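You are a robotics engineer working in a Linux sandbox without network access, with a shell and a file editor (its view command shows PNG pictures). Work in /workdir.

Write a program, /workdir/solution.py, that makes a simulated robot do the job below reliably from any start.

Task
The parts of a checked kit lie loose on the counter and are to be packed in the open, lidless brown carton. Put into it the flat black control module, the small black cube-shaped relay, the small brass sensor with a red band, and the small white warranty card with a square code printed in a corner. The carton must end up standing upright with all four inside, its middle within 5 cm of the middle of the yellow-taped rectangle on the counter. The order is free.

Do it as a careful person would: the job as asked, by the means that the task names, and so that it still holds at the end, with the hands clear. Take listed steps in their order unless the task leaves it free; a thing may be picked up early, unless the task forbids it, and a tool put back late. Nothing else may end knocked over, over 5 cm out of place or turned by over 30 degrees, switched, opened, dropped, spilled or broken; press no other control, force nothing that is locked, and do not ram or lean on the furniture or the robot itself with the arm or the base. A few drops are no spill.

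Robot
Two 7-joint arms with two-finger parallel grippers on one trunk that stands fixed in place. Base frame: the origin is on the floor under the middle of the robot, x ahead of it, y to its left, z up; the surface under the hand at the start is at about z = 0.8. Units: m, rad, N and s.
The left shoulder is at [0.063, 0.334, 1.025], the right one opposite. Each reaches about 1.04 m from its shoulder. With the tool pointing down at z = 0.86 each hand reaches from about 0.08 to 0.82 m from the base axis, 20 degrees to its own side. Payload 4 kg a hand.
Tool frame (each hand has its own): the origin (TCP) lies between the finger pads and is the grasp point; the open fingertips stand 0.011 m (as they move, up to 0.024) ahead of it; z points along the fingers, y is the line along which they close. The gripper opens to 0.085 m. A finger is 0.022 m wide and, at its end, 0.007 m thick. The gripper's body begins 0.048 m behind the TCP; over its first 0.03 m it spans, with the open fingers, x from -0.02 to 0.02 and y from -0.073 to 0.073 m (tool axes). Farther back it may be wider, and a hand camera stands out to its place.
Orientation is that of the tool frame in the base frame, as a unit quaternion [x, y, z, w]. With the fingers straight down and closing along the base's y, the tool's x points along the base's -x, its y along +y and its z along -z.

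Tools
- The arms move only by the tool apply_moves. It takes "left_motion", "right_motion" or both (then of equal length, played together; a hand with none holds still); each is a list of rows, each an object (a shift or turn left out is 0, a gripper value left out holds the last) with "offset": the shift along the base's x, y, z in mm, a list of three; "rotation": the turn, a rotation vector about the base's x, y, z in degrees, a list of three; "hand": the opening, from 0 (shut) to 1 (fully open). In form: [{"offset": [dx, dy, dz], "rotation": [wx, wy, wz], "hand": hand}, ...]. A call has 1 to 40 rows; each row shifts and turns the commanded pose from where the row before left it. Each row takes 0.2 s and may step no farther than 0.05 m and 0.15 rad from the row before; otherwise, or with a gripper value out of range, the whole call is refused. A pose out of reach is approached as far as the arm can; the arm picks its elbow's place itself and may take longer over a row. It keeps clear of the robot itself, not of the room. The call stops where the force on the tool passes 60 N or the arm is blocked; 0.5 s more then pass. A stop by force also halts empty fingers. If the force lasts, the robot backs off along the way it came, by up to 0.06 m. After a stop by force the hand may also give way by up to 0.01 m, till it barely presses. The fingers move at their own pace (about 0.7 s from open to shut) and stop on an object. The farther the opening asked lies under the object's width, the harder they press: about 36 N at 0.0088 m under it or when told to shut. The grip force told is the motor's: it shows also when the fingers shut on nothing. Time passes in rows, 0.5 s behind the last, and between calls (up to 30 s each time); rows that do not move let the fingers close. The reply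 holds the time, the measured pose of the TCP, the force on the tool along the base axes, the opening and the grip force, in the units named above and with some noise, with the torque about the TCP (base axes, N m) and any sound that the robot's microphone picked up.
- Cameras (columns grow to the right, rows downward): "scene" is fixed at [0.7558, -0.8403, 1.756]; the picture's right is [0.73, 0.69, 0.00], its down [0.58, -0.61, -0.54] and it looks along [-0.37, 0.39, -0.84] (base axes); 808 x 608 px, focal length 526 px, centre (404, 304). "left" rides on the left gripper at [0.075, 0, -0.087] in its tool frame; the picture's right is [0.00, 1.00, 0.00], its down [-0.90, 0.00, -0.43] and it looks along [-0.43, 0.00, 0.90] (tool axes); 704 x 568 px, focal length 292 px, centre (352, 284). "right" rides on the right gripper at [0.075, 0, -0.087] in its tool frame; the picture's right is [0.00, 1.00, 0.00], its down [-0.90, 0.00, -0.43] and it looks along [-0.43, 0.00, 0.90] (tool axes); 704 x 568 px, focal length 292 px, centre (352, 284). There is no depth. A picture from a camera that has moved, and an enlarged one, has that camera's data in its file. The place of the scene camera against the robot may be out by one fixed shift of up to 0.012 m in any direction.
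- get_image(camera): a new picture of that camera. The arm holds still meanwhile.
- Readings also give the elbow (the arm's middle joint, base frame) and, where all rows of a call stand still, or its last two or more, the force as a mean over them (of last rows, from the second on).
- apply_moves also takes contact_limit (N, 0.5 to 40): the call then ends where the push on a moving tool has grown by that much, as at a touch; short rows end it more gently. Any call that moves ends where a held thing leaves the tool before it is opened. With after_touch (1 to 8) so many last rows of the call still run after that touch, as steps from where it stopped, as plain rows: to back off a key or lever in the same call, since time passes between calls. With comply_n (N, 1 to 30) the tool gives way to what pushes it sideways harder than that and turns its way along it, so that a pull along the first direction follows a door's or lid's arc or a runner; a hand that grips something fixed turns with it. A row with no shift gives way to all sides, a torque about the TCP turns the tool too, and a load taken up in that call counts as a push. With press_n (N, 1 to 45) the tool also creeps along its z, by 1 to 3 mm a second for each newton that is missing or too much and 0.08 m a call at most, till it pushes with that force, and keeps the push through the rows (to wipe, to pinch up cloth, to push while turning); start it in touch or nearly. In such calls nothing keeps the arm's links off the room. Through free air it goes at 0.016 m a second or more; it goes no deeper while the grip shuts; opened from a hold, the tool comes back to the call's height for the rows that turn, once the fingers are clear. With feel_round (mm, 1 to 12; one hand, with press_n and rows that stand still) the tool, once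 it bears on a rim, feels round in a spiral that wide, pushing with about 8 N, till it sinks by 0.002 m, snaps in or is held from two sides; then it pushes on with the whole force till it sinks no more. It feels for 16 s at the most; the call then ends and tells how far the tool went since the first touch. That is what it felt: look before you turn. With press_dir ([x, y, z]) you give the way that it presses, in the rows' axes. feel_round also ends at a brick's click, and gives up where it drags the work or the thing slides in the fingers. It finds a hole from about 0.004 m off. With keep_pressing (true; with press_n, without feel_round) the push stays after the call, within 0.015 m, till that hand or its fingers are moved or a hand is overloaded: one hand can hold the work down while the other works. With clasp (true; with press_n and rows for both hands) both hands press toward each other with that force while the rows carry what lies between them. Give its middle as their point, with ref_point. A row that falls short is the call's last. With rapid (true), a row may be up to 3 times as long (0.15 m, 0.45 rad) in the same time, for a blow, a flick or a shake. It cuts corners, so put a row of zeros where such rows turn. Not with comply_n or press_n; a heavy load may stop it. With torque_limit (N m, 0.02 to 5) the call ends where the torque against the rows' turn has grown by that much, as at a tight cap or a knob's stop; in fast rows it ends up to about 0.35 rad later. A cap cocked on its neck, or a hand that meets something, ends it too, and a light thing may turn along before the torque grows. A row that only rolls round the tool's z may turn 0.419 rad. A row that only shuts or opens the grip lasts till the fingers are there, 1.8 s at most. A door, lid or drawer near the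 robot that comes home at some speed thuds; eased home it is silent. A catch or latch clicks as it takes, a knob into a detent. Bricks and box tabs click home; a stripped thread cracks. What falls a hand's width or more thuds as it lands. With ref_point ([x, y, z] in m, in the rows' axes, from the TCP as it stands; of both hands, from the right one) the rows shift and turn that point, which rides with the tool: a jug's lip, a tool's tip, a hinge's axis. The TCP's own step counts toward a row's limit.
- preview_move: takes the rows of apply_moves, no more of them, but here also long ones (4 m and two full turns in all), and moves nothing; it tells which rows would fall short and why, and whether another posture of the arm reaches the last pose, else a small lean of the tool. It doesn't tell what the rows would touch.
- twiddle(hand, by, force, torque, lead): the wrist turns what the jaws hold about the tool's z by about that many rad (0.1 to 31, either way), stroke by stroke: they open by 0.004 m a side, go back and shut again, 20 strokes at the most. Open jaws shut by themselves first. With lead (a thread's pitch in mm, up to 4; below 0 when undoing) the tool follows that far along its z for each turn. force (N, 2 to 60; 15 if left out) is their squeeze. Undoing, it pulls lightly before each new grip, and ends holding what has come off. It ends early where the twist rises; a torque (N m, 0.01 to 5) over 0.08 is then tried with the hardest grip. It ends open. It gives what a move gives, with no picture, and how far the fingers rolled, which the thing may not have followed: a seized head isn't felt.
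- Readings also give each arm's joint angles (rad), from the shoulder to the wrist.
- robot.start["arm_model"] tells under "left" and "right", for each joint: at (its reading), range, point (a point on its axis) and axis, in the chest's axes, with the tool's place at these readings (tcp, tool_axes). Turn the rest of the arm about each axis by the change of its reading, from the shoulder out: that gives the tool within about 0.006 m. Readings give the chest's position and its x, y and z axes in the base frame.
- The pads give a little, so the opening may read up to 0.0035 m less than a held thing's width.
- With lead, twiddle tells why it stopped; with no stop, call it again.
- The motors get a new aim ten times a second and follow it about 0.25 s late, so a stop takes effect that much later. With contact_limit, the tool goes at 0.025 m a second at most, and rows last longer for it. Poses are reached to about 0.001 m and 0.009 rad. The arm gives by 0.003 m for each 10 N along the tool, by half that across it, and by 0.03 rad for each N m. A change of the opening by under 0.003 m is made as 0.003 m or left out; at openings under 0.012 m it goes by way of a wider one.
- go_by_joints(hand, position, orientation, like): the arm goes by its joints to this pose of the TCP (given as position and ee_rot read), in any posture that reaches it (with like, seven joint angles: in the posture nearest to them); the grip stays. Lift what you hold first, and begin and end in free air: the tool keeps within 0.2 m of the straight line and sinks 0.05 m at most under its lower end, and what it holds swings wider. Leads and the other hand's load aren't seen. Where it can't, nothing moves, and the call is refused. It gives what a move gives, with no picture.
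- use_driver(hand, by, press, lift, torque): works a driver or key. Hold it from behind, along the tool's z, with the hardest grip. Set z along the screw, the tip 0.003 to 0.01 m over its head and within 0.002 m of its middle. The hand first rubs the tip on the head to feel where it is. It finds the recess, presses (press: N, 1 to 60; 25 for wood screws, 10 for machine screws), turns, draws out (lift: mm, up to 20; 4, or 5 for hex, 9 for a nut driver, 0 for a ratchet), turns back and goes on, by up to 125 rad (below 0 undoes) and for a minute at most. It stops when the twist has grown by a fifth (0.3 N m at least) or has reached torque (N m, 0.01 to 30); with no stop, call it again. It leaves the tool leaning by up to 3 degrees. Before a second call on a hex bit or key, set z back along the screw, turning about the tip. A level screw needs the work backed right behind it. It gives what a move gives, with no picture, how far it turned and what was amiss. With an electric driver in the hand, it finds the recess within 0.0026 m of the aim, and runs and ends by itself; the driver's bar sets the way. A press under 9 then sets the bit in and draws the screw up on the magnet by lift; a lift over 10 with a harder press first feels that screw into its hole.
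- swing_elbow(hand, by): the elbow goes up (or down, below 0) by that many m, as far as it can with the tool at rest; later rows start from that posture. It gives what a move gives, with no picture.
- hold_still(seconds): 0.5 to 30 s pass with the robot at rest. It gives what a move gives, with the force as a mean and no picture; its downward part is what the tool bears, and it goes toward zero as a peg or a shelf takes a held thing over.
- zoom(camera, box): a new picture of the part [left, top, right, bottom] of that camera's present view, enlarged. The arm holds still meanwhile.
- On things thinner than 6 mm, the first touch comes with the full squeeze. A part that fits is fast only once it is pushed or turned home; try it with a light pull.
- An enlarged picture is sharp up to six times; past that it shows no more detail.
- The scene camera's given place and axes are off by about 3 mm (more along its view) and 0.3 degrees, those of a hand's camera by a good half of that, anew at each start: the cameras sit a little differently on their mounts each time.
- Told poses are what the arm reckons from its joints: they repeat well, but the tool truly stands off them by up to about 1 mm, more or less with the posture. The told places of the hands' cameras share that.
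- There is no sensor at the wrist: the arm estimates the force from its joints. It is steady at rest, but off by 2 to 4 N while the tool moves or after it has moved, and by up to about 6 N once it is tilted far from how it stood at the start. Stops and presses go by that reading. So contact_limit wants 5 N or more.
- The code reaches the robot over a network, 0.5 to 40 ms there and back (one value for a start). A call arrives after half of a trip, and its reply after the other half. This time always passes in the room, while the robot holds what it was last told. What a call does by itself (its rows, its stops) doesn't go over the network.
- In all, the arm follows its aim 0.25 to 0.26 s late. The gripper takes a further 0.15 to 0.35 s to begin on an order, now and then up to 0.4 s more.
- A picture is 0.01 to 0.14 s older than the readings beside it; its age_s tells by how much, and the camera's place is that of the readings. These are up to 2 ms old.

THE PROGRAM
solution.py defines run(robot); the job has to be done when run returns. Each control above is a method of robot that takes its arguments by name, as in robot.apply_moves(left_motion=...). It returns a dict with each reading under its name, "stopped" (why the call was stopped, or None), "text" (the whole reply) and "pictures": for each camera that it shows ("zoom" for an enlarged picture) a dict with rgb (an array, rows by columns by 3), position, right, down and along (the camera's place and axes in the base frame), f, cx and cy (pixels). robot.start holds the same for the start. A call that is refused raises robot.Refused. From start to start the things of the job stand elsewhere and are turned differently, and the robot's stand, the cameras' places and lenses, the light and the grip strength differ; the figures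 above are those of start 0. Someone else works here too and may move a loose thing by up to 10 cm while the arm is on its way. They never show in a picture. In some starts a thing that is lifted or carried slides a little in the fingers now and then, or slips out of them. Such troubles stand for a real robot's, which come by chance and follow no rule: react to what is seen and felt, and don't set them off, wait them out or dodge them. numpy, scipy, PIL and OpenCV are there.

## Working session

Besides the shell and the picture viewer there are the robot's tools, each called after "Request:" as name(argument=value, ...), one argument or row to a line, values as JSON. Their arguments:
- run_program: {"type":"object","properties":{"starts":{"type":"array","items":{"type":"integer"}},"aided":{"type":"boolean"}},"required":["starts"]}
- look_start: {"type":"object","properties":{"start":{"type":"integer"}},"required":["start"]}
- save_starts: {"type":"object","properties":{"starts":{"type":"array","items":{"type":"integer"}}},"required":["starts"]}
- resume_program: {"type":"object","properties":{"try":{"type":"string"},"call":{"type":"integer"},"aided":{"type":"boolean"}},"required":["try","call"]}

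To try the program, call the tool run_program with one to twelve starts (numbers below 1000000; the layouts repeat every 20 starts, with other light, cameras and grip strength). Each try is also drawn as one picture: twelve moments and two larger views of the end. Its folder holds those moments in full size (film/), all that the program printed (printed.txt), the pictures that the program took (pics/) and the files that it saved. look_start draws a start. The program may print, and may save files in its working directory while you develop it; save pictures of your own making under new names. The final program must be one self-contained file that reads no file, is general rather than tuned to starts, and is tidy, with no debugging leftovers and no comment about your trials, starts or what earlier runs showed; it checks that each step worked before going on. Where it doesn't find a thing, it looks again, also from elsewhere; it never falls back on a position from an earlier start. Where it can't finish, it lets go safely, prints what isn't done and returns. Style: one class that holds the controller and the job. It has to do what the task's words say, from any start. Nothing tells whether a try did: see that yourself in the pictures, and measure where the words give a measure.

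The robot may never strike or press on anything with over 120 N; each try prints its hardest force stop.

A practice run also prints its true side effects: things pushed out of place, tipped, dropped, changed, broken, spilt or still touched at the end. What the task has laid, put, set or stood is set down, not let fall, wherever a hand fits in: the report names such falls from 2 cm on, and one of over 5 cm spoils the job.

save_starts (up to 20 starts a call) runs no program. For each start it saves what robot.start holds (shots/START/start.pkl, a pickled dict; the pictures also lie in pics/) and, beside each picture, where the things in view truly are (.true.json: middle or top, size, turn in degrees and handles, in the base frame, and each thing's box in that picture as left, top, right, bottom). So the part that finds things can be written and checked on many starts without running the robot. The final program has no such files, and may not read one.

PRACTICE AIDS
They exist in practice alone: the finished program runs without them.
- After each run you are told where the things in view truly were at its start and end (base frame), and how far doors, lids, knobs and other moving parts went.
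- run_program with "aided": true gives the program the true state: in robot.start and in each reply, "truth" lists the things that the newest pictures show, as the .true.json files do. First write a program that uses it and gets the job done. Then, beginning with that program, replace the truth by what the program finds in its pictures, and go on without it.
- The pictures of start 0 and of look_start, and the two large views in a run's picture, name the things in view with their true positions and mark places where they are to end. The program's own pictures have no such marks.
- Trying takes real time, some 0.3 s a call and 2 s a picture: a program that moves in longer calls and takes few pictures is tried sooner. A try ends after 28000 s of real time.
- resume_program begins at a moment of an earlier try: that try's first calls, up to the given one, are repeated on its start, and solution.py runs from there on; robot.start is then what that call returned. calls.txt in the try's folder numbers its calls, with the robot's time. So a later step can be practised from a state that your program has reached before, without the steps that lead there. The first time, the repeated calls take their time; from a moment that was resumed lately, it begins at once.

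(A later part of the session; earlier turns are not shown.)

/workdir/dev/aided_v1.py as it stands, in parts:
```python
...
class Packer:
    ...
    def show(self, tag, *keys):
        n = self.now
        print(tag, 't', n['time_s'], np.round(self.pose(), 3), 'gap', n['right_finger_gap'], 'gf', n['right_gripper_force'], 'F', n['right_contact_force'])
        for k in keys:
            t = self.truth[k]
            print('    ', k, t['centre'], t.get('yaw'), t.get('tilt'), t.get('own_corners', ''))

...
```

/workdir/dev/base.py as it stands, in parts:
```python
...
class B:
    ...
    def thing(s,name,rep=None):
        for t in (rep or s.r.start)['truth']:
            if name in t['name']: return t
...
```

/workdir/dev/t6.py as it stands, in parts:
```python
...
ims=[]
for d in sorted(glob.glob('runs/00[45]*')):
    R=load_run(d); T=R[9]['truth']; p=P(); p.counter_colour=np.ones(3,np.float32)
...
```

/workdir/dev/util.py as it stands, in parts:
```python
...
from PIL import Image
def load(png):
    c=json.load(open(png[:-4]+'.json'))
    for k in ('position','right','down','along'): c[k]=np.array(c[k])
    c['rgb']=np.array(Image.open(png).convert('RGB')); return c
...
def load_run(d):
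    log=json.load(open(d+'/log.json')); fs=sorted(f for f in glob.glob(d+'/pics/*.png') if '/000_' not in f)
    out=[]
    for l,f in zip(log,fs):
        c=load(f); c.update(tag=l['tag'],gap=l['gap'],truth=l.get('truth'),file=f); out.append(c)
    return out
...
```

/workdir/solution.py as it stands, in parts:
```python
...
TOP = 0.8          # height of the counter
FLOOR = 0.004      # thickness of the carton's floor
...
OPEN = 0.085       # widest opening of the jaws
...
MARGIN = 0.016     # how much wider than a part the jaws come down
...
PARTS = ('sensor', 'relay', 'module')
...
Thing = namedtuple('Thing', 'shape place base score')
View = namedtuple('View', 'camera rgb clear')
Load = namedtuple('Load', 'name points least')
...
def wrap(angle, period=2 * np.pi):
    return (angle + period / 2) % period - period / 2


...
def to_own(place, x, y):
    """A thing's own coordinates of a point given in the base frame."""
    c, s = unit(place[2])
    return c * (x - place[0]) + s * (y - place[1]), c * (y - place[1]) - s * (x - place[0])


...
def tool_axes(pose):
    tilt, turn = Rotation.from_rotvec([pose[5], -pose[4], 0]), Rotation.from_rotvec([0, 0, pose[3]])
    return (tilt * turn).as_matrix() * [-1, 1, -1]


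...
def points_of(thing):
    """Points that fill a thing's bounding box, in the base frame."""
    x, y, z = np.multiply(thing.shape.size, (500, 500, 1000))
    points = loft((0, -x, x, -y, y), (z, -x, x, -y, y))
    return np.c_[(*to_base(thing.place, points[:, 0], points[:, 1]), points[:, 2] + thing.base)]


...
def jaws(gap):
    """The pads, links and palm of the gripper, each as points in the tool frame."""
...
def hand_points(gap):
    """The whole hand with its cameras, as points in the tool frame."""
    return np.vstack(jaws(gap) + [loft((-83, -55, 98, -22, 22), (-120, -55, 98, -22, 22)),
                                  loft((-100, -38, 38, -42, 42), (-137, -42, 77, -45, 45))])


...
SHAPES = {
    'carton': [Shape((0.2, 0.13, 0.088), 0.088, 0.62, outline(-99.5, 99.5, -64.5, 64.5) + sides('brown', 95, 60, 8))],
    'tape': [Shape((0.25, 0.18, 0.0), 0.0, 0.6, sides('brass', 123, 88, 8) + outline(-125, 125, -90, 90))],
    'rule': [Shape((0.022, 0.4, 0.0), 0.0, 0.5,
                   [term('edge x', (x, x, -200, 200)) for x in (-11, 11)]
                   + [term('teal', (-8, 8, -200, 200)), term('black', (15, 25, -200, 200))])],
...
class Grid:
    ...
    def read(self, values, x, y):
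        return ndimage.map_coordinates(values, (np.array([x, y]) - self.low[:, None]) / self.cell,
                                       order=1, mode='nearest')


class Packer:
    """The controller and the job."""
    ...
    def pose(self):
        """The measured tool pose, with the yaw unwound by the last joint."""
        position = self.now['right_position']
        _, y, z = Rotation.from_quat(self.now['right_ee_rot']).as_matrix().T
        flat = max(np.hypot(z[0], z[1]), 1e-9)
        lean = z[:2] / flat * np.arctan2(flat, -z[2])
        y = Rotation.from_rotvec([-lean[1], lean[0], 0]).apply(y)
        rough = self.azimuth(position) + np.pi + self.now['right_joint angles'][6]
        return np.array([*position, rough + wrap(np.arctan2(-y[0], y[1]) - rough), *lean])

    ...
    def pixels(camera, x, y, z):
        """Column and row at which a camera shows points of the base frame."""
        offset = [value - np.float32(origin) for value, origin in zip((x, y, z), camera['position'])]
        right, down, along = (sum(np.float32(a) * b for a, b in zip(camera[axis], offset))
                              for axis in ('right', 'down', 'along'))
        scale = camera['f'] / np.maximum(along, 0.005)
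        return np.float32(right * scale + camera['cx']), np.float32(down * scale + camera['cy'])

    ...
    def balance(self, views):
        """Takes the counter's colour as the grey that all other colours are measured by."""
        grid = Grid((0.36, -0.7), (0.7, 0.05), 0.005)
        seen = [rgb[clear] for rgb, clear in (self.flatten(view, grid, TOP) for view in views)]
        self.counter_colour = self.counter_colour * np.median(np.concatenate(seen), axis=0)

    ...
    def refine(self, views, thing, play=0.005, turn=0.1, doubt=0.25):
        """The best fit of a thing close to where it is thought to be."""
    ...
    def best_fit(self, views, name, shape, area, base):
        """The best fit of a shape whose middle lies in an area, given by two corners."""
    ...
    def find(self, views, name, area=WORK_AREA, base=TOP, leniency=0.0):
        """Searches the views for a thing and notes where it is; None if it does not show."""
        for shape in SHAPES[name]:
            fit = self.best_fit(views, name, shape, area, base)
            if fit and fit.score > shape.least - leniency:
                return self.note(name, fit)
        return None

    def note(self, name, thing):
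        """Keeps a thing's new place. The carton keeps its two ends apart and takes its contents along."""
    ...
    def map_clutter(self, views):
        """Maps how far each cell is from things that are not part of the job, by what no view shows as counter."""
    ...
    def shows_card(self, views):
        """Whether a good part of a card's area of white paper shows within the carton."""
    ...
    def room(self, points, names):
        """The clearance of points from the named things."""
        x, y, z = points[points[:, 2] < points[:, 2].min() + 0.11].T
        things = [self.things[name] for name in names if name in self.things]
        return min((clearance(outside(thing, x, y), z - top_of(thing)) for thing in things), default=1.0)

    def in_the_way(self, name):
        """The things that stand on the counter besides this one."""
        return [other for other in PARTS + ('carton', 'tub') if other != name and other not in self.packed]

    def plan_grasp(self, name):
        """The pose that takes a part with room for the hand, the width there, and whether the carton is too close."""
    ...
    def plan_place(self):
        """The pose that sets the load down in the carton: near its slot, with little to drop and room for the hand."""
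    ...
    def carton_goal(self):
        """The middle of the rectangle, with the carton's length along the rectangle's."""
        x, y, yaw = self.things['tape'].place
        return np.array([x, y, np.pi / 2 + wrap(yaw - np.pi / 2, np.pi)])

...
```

```bash
cd /workdir; cat > dev/off.py <<'E'
import sys,time; sys.path.insert(0,'/workdir')
exec(open('/workdir/dev/util.py').read())
from solution import *
import solution
np.set_printoptions(precision=3,suppress=True,linewidth=200)
class Fake:
    Refused=RuntimeError
    def __init__(s,n=0): s.start=pickle.load(open(f'/workdir/shots/{n%20}/start.pkl','rb'))
def toolpose(c):
    y=c['right']; z=0.903*c['along']-0.43*c['down']; z/=np.linalg.norm(z); x=np.cross(y,z); R=np.c_[x,y,z]
    return c['position']-R@[0.075,0,-0.087],R
def mk(c,load=None):
    p,R=toolpose(c); m=np.zeros((568,704),np.uint8); m[1:-1,1:-1]=1
    for s in jaws(c['gap'])+([load] if load is not None else []):
        uv=np.stack(Packer.pixels(c,*(s@R.T+p).T),1); cv2.fillConvexPoly(m,cv2.convexHull(np.int32(uv)),0)
    return View(c,c['rgb'],cv2.erode(m,np.ones((19,19),np.uint8)))
def true(T,k):
    if k=='rule': return np.array([T['tape']['top'][0]-0.344,T['tape']['top'][1],0])
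    if k=='tub': return np.array([T['tape']['top'][0]+0.145,T['tape']['top'][1]+0.06,0])
    t=T[k]
    if k=='card':
        if 'own_corners' not in t: return np.array([*t['centre'][:2],2.035])
        c=np.array(t['own_corners']); d=c[1]-c[0]+c[2]-c[3]; return np.array([*c.mean(0)[:2],np.arctan2(d[1],d[0])])
    return np.array([*t.get('centre',t.get('top'))[:2],np.radians(t['yaw'])])
def err(t,T,k):
    if t is None: return 'None'
    e=t.place-true(T,k); return '(%.1f %.1f %.1f)%.2f'%(e[0]*1e3,e[1]*1e3,np.degrees(wrap(e[2],2*np.pi if k in('relay','sensor') else np.pi)),t.score)
KEY = {'module': 'control module', 'relay': 'relay', 'sensor': 'temperature sensor', 'card': 'warranty card','carton': 'open carton', 'tape': 'packing area'}
def layout(n):
    T={}
    for c in ('scene','left','right'):
        for t in json.load(open(f'/workdir/shots/{n}/pics/000_{c}.true.json'))['things']:
            for k,v in KEY.items():
                if t['name'].startswith(v): T.setdefault(k,t)
    return T
def seed(p,T):
    for k in SHAPES: p.note(k,Thing(SHAPES[k][0],true(T,k),TOP,1))
E
cat > dev/off1.py <<'E'
exec(open('/workdir/dev/off.py').read())
for d in sorted(glob.glob('runs/00[45]*')):
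    R=load_run(d); T=R[9]['truth']; p=Packer(Fake()); V=[mk(c) for c in R[:10]]; p.balance(V); s=d[9:]; t0=time.time()
    for k in ['carton','tape','rule','tub','card','module','relay','sensor']:
        y=T['tape']['top'][1]
        s+=' %s %s'%(k[:4],err(p.find(V,k,((0.1,y-0.003),(0.6,y+0.003))) if k=='rule' else p.find(V,k),T,k))
    p.map_clutter(V); print(s,'%.0fs'%(time.time()-t0))
    if '004' in d:
        for i,c in enumerate(R):
            tag=c['tag'].split(); T=c['truth']; p.packed=set(); seed(p,T)
            if tag[0]=='last': print('  ',i,tag,err(p.refine([mk(c)],p.things[tag[1]],0.008,doubt=0.5),T,tag[1]))
            if tag[0]=='over':
                pos,A=toolpose(c); load=(points_of(p.things[tag[1]]._replace(base=pos[2]-0.022))-pos)@A if tag[1]!='card' else None
                print('  ',i,tag,err(p.refine([mk(c,load)],p.things['carton'],0.012,doubt=0.5),T,'carton'))
            if tag[0]=='slid': print('  ',i,tag,err(p.refine([mk(c)],p.things['card'],0.012,doubt=0.5),T,'card'))
            if tag[0]=='placed':
                V=[mk(c)]; ca=p.things['carton']; area=ca.place[:2]-0.11,ca.place[:2]+0.11
                print('  ',i,tag,err(p.best_fit(V,'carton',ca.shape,area,TOP),T,'carton'),[k+err(p.best_fit(V,k,SHAPES[k][0],area,TOP+FLOOR),T,k) for k in PARTS],p.shows_card(V))
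E
cat > dev/off2.py <<'E'
exec(open('/workdir/dev/off.py').read())
for n in range(20):
    T=layout(n); p=Packer(Fake(n)); seed(p,T); p.clutter=lambda x,y:x*0+1; s='%2d'%n; t0=time.time()
    for k in PARTS:
        pose,w,hem=p.plan_grasp(k); t=p.things[k]
        pts=hand_points(min(w+MARGIN,OPEN))@tool_axes(pose).T+pose[:3]
        pr=np.degrees(to_own((0,0,pose[3]),*pose[4:]))
        s+=' | %s w%.0f sw%3.0f p%3.0f r%3.0f room%3.0f%s'%(k[:3],w*1e3,np.degrees(wrap(pose[3]-t.place[2],np.pi/2)),*pr,min(99,1e3*p.room(pts,p.in_the_way(k))),' HEM' if hem else '')
        p.load=Load(k,(points_of(t)-pose[:3])@tool_axes(pose),0); p.now=dict(p.now,right_finger_gap=w)
        q=p.plan_place(); A=tool_axes(q); mid=p.load.points.mean(0)@A.T+q[:3]; ca=p.things['carton']
        s+=' > %3.0f %3.0f z%.0f p%3.0f r%3.0f'%(*np.multiply(to_own(ca.place,*mid[:2]),1e3),(mid[2]-TOP)*1e3,*np.degrees(to_own((0,0,q[3]),*q[4:])))
        p.things[k]=t._replace(place=np.r_[mid[:2],t.place[2]+q[3]-pose[3]],base=TOP+FLOOR); p.packed.add(k)
    p.note('carton',ca._replace(place=p.carton_goal())); ca=p.things['carton']
    lv=np.array([0.2,0,TOP,np.pi/2,np.pi/2,0]); card=p.things['card']._replace(place=np.array([0.2+0.0365,0,np.pi/2]))
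    p.load=Load('card',(points_of(card)-lv[:3])@tool_axes(lv),0); p.now=dict(p.now,right_finger_gap=0.0012)
    q=p.plan_place(); mid=p.load.points.mean(0)@tool_axes(q).T+q[:3]
    s+=' | card %3.0f %3.0f z%.0f yaw%.0f p%3.0f r%3.0f'%(*np.multiply(to_own(ca.place,*mid[:2]),1e3),(mid[2]-TOP)*1e3,np.degrees(q[3]),*np.degrees(to_own((0,0,q[3]),*q[4:])))
    print(s,'%.0fs'%(time.time()-t0),flush=True)
E
(python3 dev/off1.py > /tmp/off1.txt 2>&1 &) ; timeout 500 python3 dev/off2.py 2>&1 | tail -22; cat /tmp/off1.txt
```

```text
 0 | sen w21 sw  0 p -0 r  0 room 33 >  55 -28 z16 p  0 r-20 | rel w28 sw  0 p -0 r 10 room 10 >  50  28 z19 p  0 r 20 | mod w70 sw  0 p  0 r -0 room 99 > -15  -7 z17 p  0 r -0 | card -20 -21 z62 yaw90 p  0 r-32 2s
 1 | sen w21 sw  0 p 10 r  0 room  9 >  55 -21 z19 p  0 r-20 | rel w28 sw  0 p  0 r -0 room 22 >  50  28 z21 p  0 r-20 | mod w70 sw  0 p -0 r  0 room 15 > -15  -7 z17 p -0 r  0 | card -20 -21 z62 yaw90 p  0 r-32 2s
 2 | sen w21 sw  0 p-15 r  0 room  8 >  55 -21 z18 p-10 r 20 | rel w28 sw  0 p  0 r -0 room 61 >  50  28 z21 p  0 r 20 | mod w70 sw  0 p -0 r -5 room 15 > -25  -7 z20 p  0 r-10 | card -20 -21 z62 yaw90 p  0 r-32 2s
 3 | sen w21 sw  0 p  0 r -0 room 45 >  55 -28 z16 p  0 r-20 | rel w28 sw  0 p  0 r  0 room 98 >  50  28 z21 p  0 r-20 | mod w70 sw  0 p -0 r  0 room 99 > -15  -7 z17 p -0 r  0 | card -20 -21 z62 yaw90 p  0 r-32 2s
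 4 | sen w21 sw  0 p -0 r  0 room 24 >  55 -28 z16 p  0 r 20 | rel w28 sw  0 p -0 r  0 room 96 >  50  28 z21 p  0 r 20 | mod w70 sw  0 p -0 r  0 room 99 > -15  -7 z17 p  0 r  0 | card -20 -21 z62 yaw90 p  0 r-32 2s
 5 | sen w21 sw  0 p -5 r -0 room 20 >  55 -21 z18 p  0 r-20 | rel w28 sw  0 p  0 r -0 room 38 >  50  28 z21 p  0 r-20 | mod w70 sw  0 p  0 r -0 room 15 > -15  -7 z17 p  0 r -0 | card -20 -21 z62 yaw90 p  0 r-32 2s
 6 | sen w21 sw  0 p -0 r  0 room 99 >  55 -28 z16 p  0 r-20 | rel w28 sw  0 p  0 r -0 room 46 >  50  28 z21 p  0 r-20 | mod w70 sw  0 p  0 r -0 room 83 > -15  -7 z17 p  0 r -0 | card -20 -21 z62 yaw90 p  0 r-32 2s
 7 | sen w21 sw  0 p  0 r -0 room 33 >  55 -28 z16 p  0 r 20 | rel w28 sw  0 p -0 r  0 room 83 >  50  28 z21 p  0 r 20 | mod w70 sw  0 p  0 r -0 room 99 > -15  -7 z17 p  0 r  0 | card -20 -21 z62 yaw90 p  0 r-32 2s
 8 | sen w21 sw  0 p  0 r -0 room 64 >  55 -28 z16 p -0 r-20 | rel w28 sw  0 p  0 r -0 room 73 >  50  28 z21 p -0 r-20 | mod w70 sw  0 p  0 r  0 room 99 > -15  -7 z17 p  0 r -0 | card -20 -21 z62 yaw90 p  0 r-32 2s
 9 | sen w21 sw -0 p  0 r  0 room 19 >  55 -28 z16 p  0 r-20 | rel w28 sw  0 p -0 r  0 room 99 >  50  28 z21 p  0 r-20 | mod w70 sw  0 p -0 r  0 room 99 > -15  -7 z17 p  0 r -0 | card -20 -21 z62 yaw90 p  0 r-32 1s
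10 | sen w21 sw  0 p  0 r -0 room 30 >  55 -28 z16 p  0 r-20 | rel w28 sw  0 p -0 r  0 room 22 >  50  28 z21 p  0 r-20 | mod w70 sw  0 p  0 r -0 room 99 > -15  -7 z17 p  0 r -0 | card -20 -21 z62 yaw90 p  0 r-32 2s
11 | sen w21 sw  0 p  0 r -0 room 23 >  55 -28 z16 p  0 r-20 | rel w28 sw  0 p  0 r  0 room 97 >  50  28 z21 p  0 r-20 | mod w70 sw  0 p  0 r -0 room 99 > -15  -7 z17 p  0 r -0 | card -20 -21 z62 yaw90 p  0 r-32 2s
12 | sen w21 sw  0 p  0 r -0 room 58 >  55 -28 z16 p  0 r-20 | rel w28 sw  0 p -0 r  0 room 30 >  50  28 z21 p  0 r-20 | mod w70 sw  0 p  0 r -0 room 99 > -15  -7 z17 p  0 r -0 | card -20 -21 z62 yaw90 p  0 r-32 2s
13 | sen w21 sw  0 p  0 r -0 room 53 >  55 -28 z16 p  0 r-20 | rel w28 sw  0 p -0 r  0 room 99 >  50  28 z21 p  0 r-20 | mod w70 sw  0 p -0 r  0 room 99 > -15  -7 z17 p  0 r -0 | card -20 -21 z62 yaw90 p  0 r-32 2s
14 | sen w21 sw  0 p -0 r  0 room 23 >  55 -28 z16 p  0 r-20 | rel w28 sw  0 p  0 r -0 room 86 >  50  28 z21 p  0 r-20 | mod w70 sw  0 p  0 r -0 room 99 > -15  -7 z17 p  0 r -0 | card -20 -21 z62 yaw90 p  0 r-32 2s
15 | sen w21 sw  0 p -5 r  0 room 99 >  55 -21 z18 p  0 r-20 | rel w28 sw  0 p -0 r  0 room  8 >  50  28 z21 p  0 r-20 | mod w70 sw  0 p  0 r -0 room 99 > -15  -7 z17 p -0 r  0 | card -20 -21 z62 yaw90 p  0 r-32 2s
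16 | sen w21 sw  0 p  0 r  0 room 14 >  55 -28 z16 p  0 r-20 | rel w28 sw  0 p -0 r  0 room 99 >  50  28 z21 p  0 r-20 | mod w70 sw  0 p -0 r  0 room 99 > -15  -7 z17 p  0 r -0 | card -20 -21 z62 yaw90 p  0 r-32 2s
17 | sen w21 sw  0 p  0 r -0 room 48 >  55 -28 z16 p  0 r-20 | rel w28 sw  0 p  0 r -0 room 30 >  50  28 z21 p  0 r-20 | mod w70 sw  0 p  0 r -0 room 99 > -15  -7 z17 p  0 r -0 | card -20 -21 z62 yaw90 p  0 r-32 1s
18 | sen w44 sw  0 p  5 r  0 room  8 >  45 -28 z21 p  0 r-20 | rel w28 sw  0 p  0 r -0 room 99 >  50  28 z21 p  0 r-20 | mod w70 sw  0 p -0 r  0 room 99 > -25   0 z23 p  0 r 10 | card -20 -21 z65 yaw90 p  0 r-23 3s
19 | sen w21 sw  0 p-10 r  0 room 23 >  55 -28 z16 p-10 r-20 | rel w28 sw  0 p -5 r -0 room 10 >  50  28 z22 p  0 r-20 | mod w70 sw  0 p  0 r  0 room 99 > -15  -7 z17 p  0 r -0 | card -20 -21 z62 yaw90 p  0 r-32 2s
start0 cart (-1.1 -0.7 0.2)0.93 tape (-1.9 -1.2 -0.1)0.96 rule (0.7 -1.6 -0.1)0.90 tub (-1.0 -2.5 -12.0)0.90 card (-1.9 -0.3 -0.5)0.80 modu (-1.9 -1.2 0.3)0.75 rela (-1.5 -1.4 0.5)0.70 sens (-0.7 -0.3 0.7)0.70 11s
   13 ['last', 'sensor'] (-1.5 0.8 -0.9)0.76
   15 ['over', 'sensor'] (-0.3 0.2 -0.7)0.77
   17 ['placed', 'sensor'] (0.1 -0.3 -0.6)0.86 ['sensor(-1.4 -0.3 -0.2)0.76', 'relay(-36.6 -87.3 -19.3)0.34', 'module(-11.5 -289.7 -67.2)0.28'] False
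   21 ['last', 'relay'] (-0.1 -0.1 -0.0)0.84
   23 ['over', 'relay'] (-0.4 -0.0 -0.9)0.89
   25 ['placed', 'relay'] (0.5 0.4 -0.5)0.87 ['sensor(-1.2 -1.1 0.9)0.71', 'relay(-1.6 -1.3 -0.0)0.90', 'module(159.5 -328.4 49.4)0.28'] False
   29 ['last', 'module'] (-0.6 -0.7 -0.4)0.81
   31 ['over', 'module'] (0.2 -2.7 -0.2)0.77
   33 ['placed', 'module'] (0.1 -0.7 -0.5)0.85 ['sensor(-1.5 -1.1 1.2)0.74', 'relay(-1.6 -1.4 0.2)0.90', 'module(-1.3 -0.4 -0.7)0.95'] False
   34 ['last', 'carton'] (1.4 0.7 0.0)0.82
   38 ['placed', 'carton'] (-0.0 3.7 0.4)0.68 ['sensor(1.4 2.8 -0.2)0.78', 'relay(-0.6 3.4 0.8)0.75', 'module(-1.5 3.2 -0.4)0.91'] False
   42 ['last', 'card'] (0.1 1.5 -0.7)0.66
   43 ['slid', 'card'] (1.0 1.1 -0.6)0.70
   46 ['over', 'card'] (5.0 3.1 -0.1)0.66
   52 ['placed', 'card'] (2.3 0.0 -0.0)0.96 ['sensor(2.8 0.9 -0.1)0.86', 'relay(2.9 0.2 0.9)0.78', 'module(1.2 20.4 -1.4)0.63'] True
Traceback (most recent call last):
  File "/workdir/dev/off1.py", line 3, in <module>
    R=load_run(d); T=R[9]['truth']; p=Packer(Fake()); V=[mk(c) for c in R[:10]]; p.balance(V); s=d[9:]; t0=time.time()
  File "<string>", line 15, in load_run
TypeError: 'NoneType' object is not callable
```

```bash
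cd /workdir; cp solution.py dev/sol.py; rm dev/p[1-4].py dev/t[1-7].py; sed -i 's/c=load(f); c.update/c=load_pic(f); c.update/; s/^def load(png)/def load_pic(png)/' dev/util.py
cat > dev/dbg.py <<'E'


# ---- debug tail
import json as _json
import sys as _sys
import traceback as _tb
_KEY = {'module': 'control module', 'relay': 'relay', 'sensor': 'temperature sensor', 'card': 'warranty card', 'carton': 'open carton', 'tape': 'packing area'}
np.set_printoptions(precision=3, suppress=True, linewidth=220)


class Dbg(Packer):
    def __init__(s, robot):
        super().__init__(robot)
        s.T, s.log = {}, []
        get = robot.get_image
        class R:
            Refused = robot.Refused
            start = robot.start
            apply_moves = staticmethod(robot.apply_moves)
            @staticmethod
            def get_image(**k):
                rep = get(**k)
                for t in rep.get('truth', []):
                    for n, v in _KEY.items():
                        if t['name'].startswith(v):
                            if n in s.T and n != 'tape' and n not in s.packed and not (s.load and s.load.name == n):
                                d = np.subtract(t['centre'], s.T[n]['centre'])
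                                if np.abs(d).max() > 0.002:
                                    s.p('TRUTH', n, 'moved', d)
                            s.T[n] = t
                return rep
        s.robot = R

    def p(s, *a):
        print('%5.1f #%d' % (s.now['time_s'], len(s.log)), *a)

    def err(s, n, t):
        if t is None:
            return 'None'
        if n not in s.T:
            return '%s %.2f' % (t.place, t.score)
        T = s.T[n]
        if n == 'card' and 'own_corners' in T:
            c = np.array(T['own_corners']); d = c[1] - c[0] + c[2] - c[3]; q = np.array([*c.mean(0)[:2], np.arctan2(d[1], d[0])])
        else:
            q = np.array([*T.get('centre', T.get('top'))[:2], np.radians(T.get('yaw') or 0)])
        e = t.place - q
        return 'e(%.1f %.1f %.1f) %.2f' % (e[0] * 1e3, e[1] * 1e3, np.degrees(wrap(e[2], 2 * np.pi if n in ('relay', 'sensor') else np.pi)), t.score)

    def look(s):
        v = super().look()
        tag = [f.name for f in _tb.extract_stack() if f.name not in ('look', 'look_at', 'attempt', 'run', '<module>')][-3:]
        s.log.append({'tag': ' '.join(tag), 'gap': s.now['right_finger_gap'], 'truth': dict(s.T), 'shift': s.camera_shift.tolist(), 'pose': s.pose().tolist(),
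                      'load': s.load.name if s.load else None, 'colour': s.counter_colour.tolist(), 'time': s.now['time_s']})
        return v

    def best_fit(s, views, name, shape, area, base):
        t = super().best_fit(views, name, shape, area, base)
        if base == TOP or (t and t.score > 0.4) or name in s.packed:
            s.p('fit', name, SHAPES[name].index(shape) if shape is SHAPES[name][0] else 'alt', 'v%d b%.3f' % (len(views), base), s.err(name, t))
        return t

    def refine(s, views, thing, play=0.005, turn=0.1, doubt=0.25):
        t = super().refine(views, thing, play, turn, doubt)
        if doubt > 0.3:
            n = [k for k in SHAPES if any(thing.shape is x for x in SHAPES[k])][0]
            s.p('confirm', n, s.err(n, t), 'shift', (t.place - thing.place) * 1e3)
        return t

    def move(s, *poses, **k):
        r = super().move(*poses, **k)
        e = s.pose() - poses[-1]
        if r or np.abs(e[:3]).max() > 0.004 or np.abs(e[3:]).max() > 0.03:
            s.p('STOP', str(r)[:130], 'err', e, 'at', s.pose(), 'gap', s.now['right_finger_gap'], 'F', s.now['right_contact_force'], '' if r else s.now['right_joint angles'])
        t = s.now['text']
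        for w in ('sound', 'thud', 'heard'):
            if w in t:
                s.p('SOUND', t[max(0, t.index(w) - 30):t.index(w) + 120].replace('\n', ' | '))
                break
        return r

    def take(s, name, *a):
        try:
            super().take(name, *a)
        finally:
            s.p('take', name, s.pose(), 'gap', s.now['right_finger_gap'], s.now['right_gripper_force'])

    def release(s, gap):
        s.p('release', s.load.name, s.pose(), 'gap', s.now['right_finger_gap'], s.T.get(s.load.name, {}).get('centre'))
        super().release(gap)

    def calibrate(s, views):
        super().calibrate(views)
        s.p('calibrated', s.camera_shift * 1e3)

    def inspect(s):
        super().inspect()
        s.p('packed', sorted(s.packed), {n: (s.T[n]['centre'][2], s.T[n].get('tilt')) for n in s.packed if n in s.T})

    def attempt(s, action, *a):
        if action.__name__ != 'inspect':
            s.p('==', action.__name__, *a)
        return super().attempt(action, *a)


def run(robot):
    d = Dbg(robot)
    try:
        d.run()
    finally:
        _json.dump(d.log, open('log.json', 'w'))
E
cat > dev/build.sh <<'E'
#!/bin/sh
cd /workdir; if [ "$1" = dbg ]; then cat dev/sol.py dev/dbg.py > solution.py; else cp dev/sol.py solution.py; fi; python3 -B -c "import solution"
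E
chmod +x dev/build.sh; sed -i 's/^from solution import \*/sys.path.insert(0,"\/workdir\/dev"); from sol import */; /^import solution/d' dev/off.py; sed -i 's/load=(points_of/ld=(points_of/; s/mk(c,load)/mk(c,ld)/' dev/off1.py
dev/build.sh dbg; python3 dev/off1.py | grep -v '^   '
```

```text
start0 cart (-1.1 -0.7 0.2)0.93 tape (-1.9 -1.2 -0.1)0.96 rule (0.7 -1.6 -0.1)0.90 tub (-1.0 -2.5 -12.0)0.90 card (-1.9 -0.3 -0.5)0.80 modu (-1.9 -1.2 0.3)0.75 rela (-1.5 -1.4 0.5)0.70 sens (-0.7 -0.3 0.7)0.70 12s
start1 cart (-0.0 0.6 -0.6)0.87 tape (-0.4 1.0 -0.1)0.98 rule (2.9 -2.6 -0.1)0.95 tub (-1.6 1.6 -9.4)0.90 card (0.0 0.7 0.2)0.85 modu (0.2 0.9 0.0)0.81 rela (-1.9 0.6 -0.2)0.80 sens (-0.3 1.9 0.9)0.65 11s
start10 cart (-1.2 1.4 0.0)0.91 tape (-1.6 2.0 -0.1)0.91 rule (1.4 -2.0 -0.1)0.81 tub (-1.9 1.6 -8.4)0.89 card (-1.0 2.5 0.2)0.94 modu (-0.7 2.7 -0.0)0.76 rela (-1.7 2.6 0.6)0.80 sens (-0.1 2.1 1.5)0.76 11s
start16 cart (-0.3 1.7 0.4)0.87 tape (0.3 1.2 -0.1)0.96 rule (2.5 -5.2 -0.0)0.79 tub (1.6 0.6 -2.9)0.87 card (0.3 1.3 0.2)0.88 modu (-0.5 1.4 0.5)0.83 rela (0.3 1.7 -0.4)0.88 sens (-0.9 2.7 -1.1)0.82 11s
start19 cart (-4.3 2.1 0.3)0.87 tape (-5.0 1.0 -0.1)0.99 rule (-3.0 1.5 -0.1)0.97 tub (-5.7 1.3 -15.5)0.89 card (-4.7 1.1 0.2)0.97 modu (-4.6 1.0 -0.2)0.83 rela (-4.9 1.0 0.2)0.76 sens (-3.1 1.7 -0.4)0.73 11s
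start2 cart (-0.6 2.1 0.1)0.87 tape (-0.1 1.8 -0.1)0.90 rule (1.5 -3.0 0.1)0.91 tub (1.0 1.7 -5.6)0.89 card (-0.5 1.5 0.2)0.91 modu (0.0 1.3 0.1)0.80 rela (-0.2 2.0 -1.4)0.79 sens (1.7 1.8 -0.9)0.73 12s
start5 cart (-1.1 -0.0 -0.3)0.90 tape (-2.0 0.4 -0.1)0.99 rule (1.4 -2.8 -0.1)0.91 tub (-2.5 0.4 -2.1)0.86 card (-1.3 0.3 0.2)0.89 modu (-1.9 -0.1 -0.2)0.77 rela (-2.4 0.2 -1.2)0.77 sens (0.4 1.4 -0.4)0.83 13s
start8 cart (-1.1 1.1 0.7)0.82 tape (-1.3 0.8 -0.1)0.98 rule (-0.1 -0.5 -0.1)0.96 tub (-1.4 1.1 -3.7)0.90 card (-1.6 1.0 0.1)0.96 modu (-1.9 1.8 -0.4)0.76 rela (-1.8 2.0 -0.3)0.72 sens (-1.1 2.8 -0.2)0.74 13s
```

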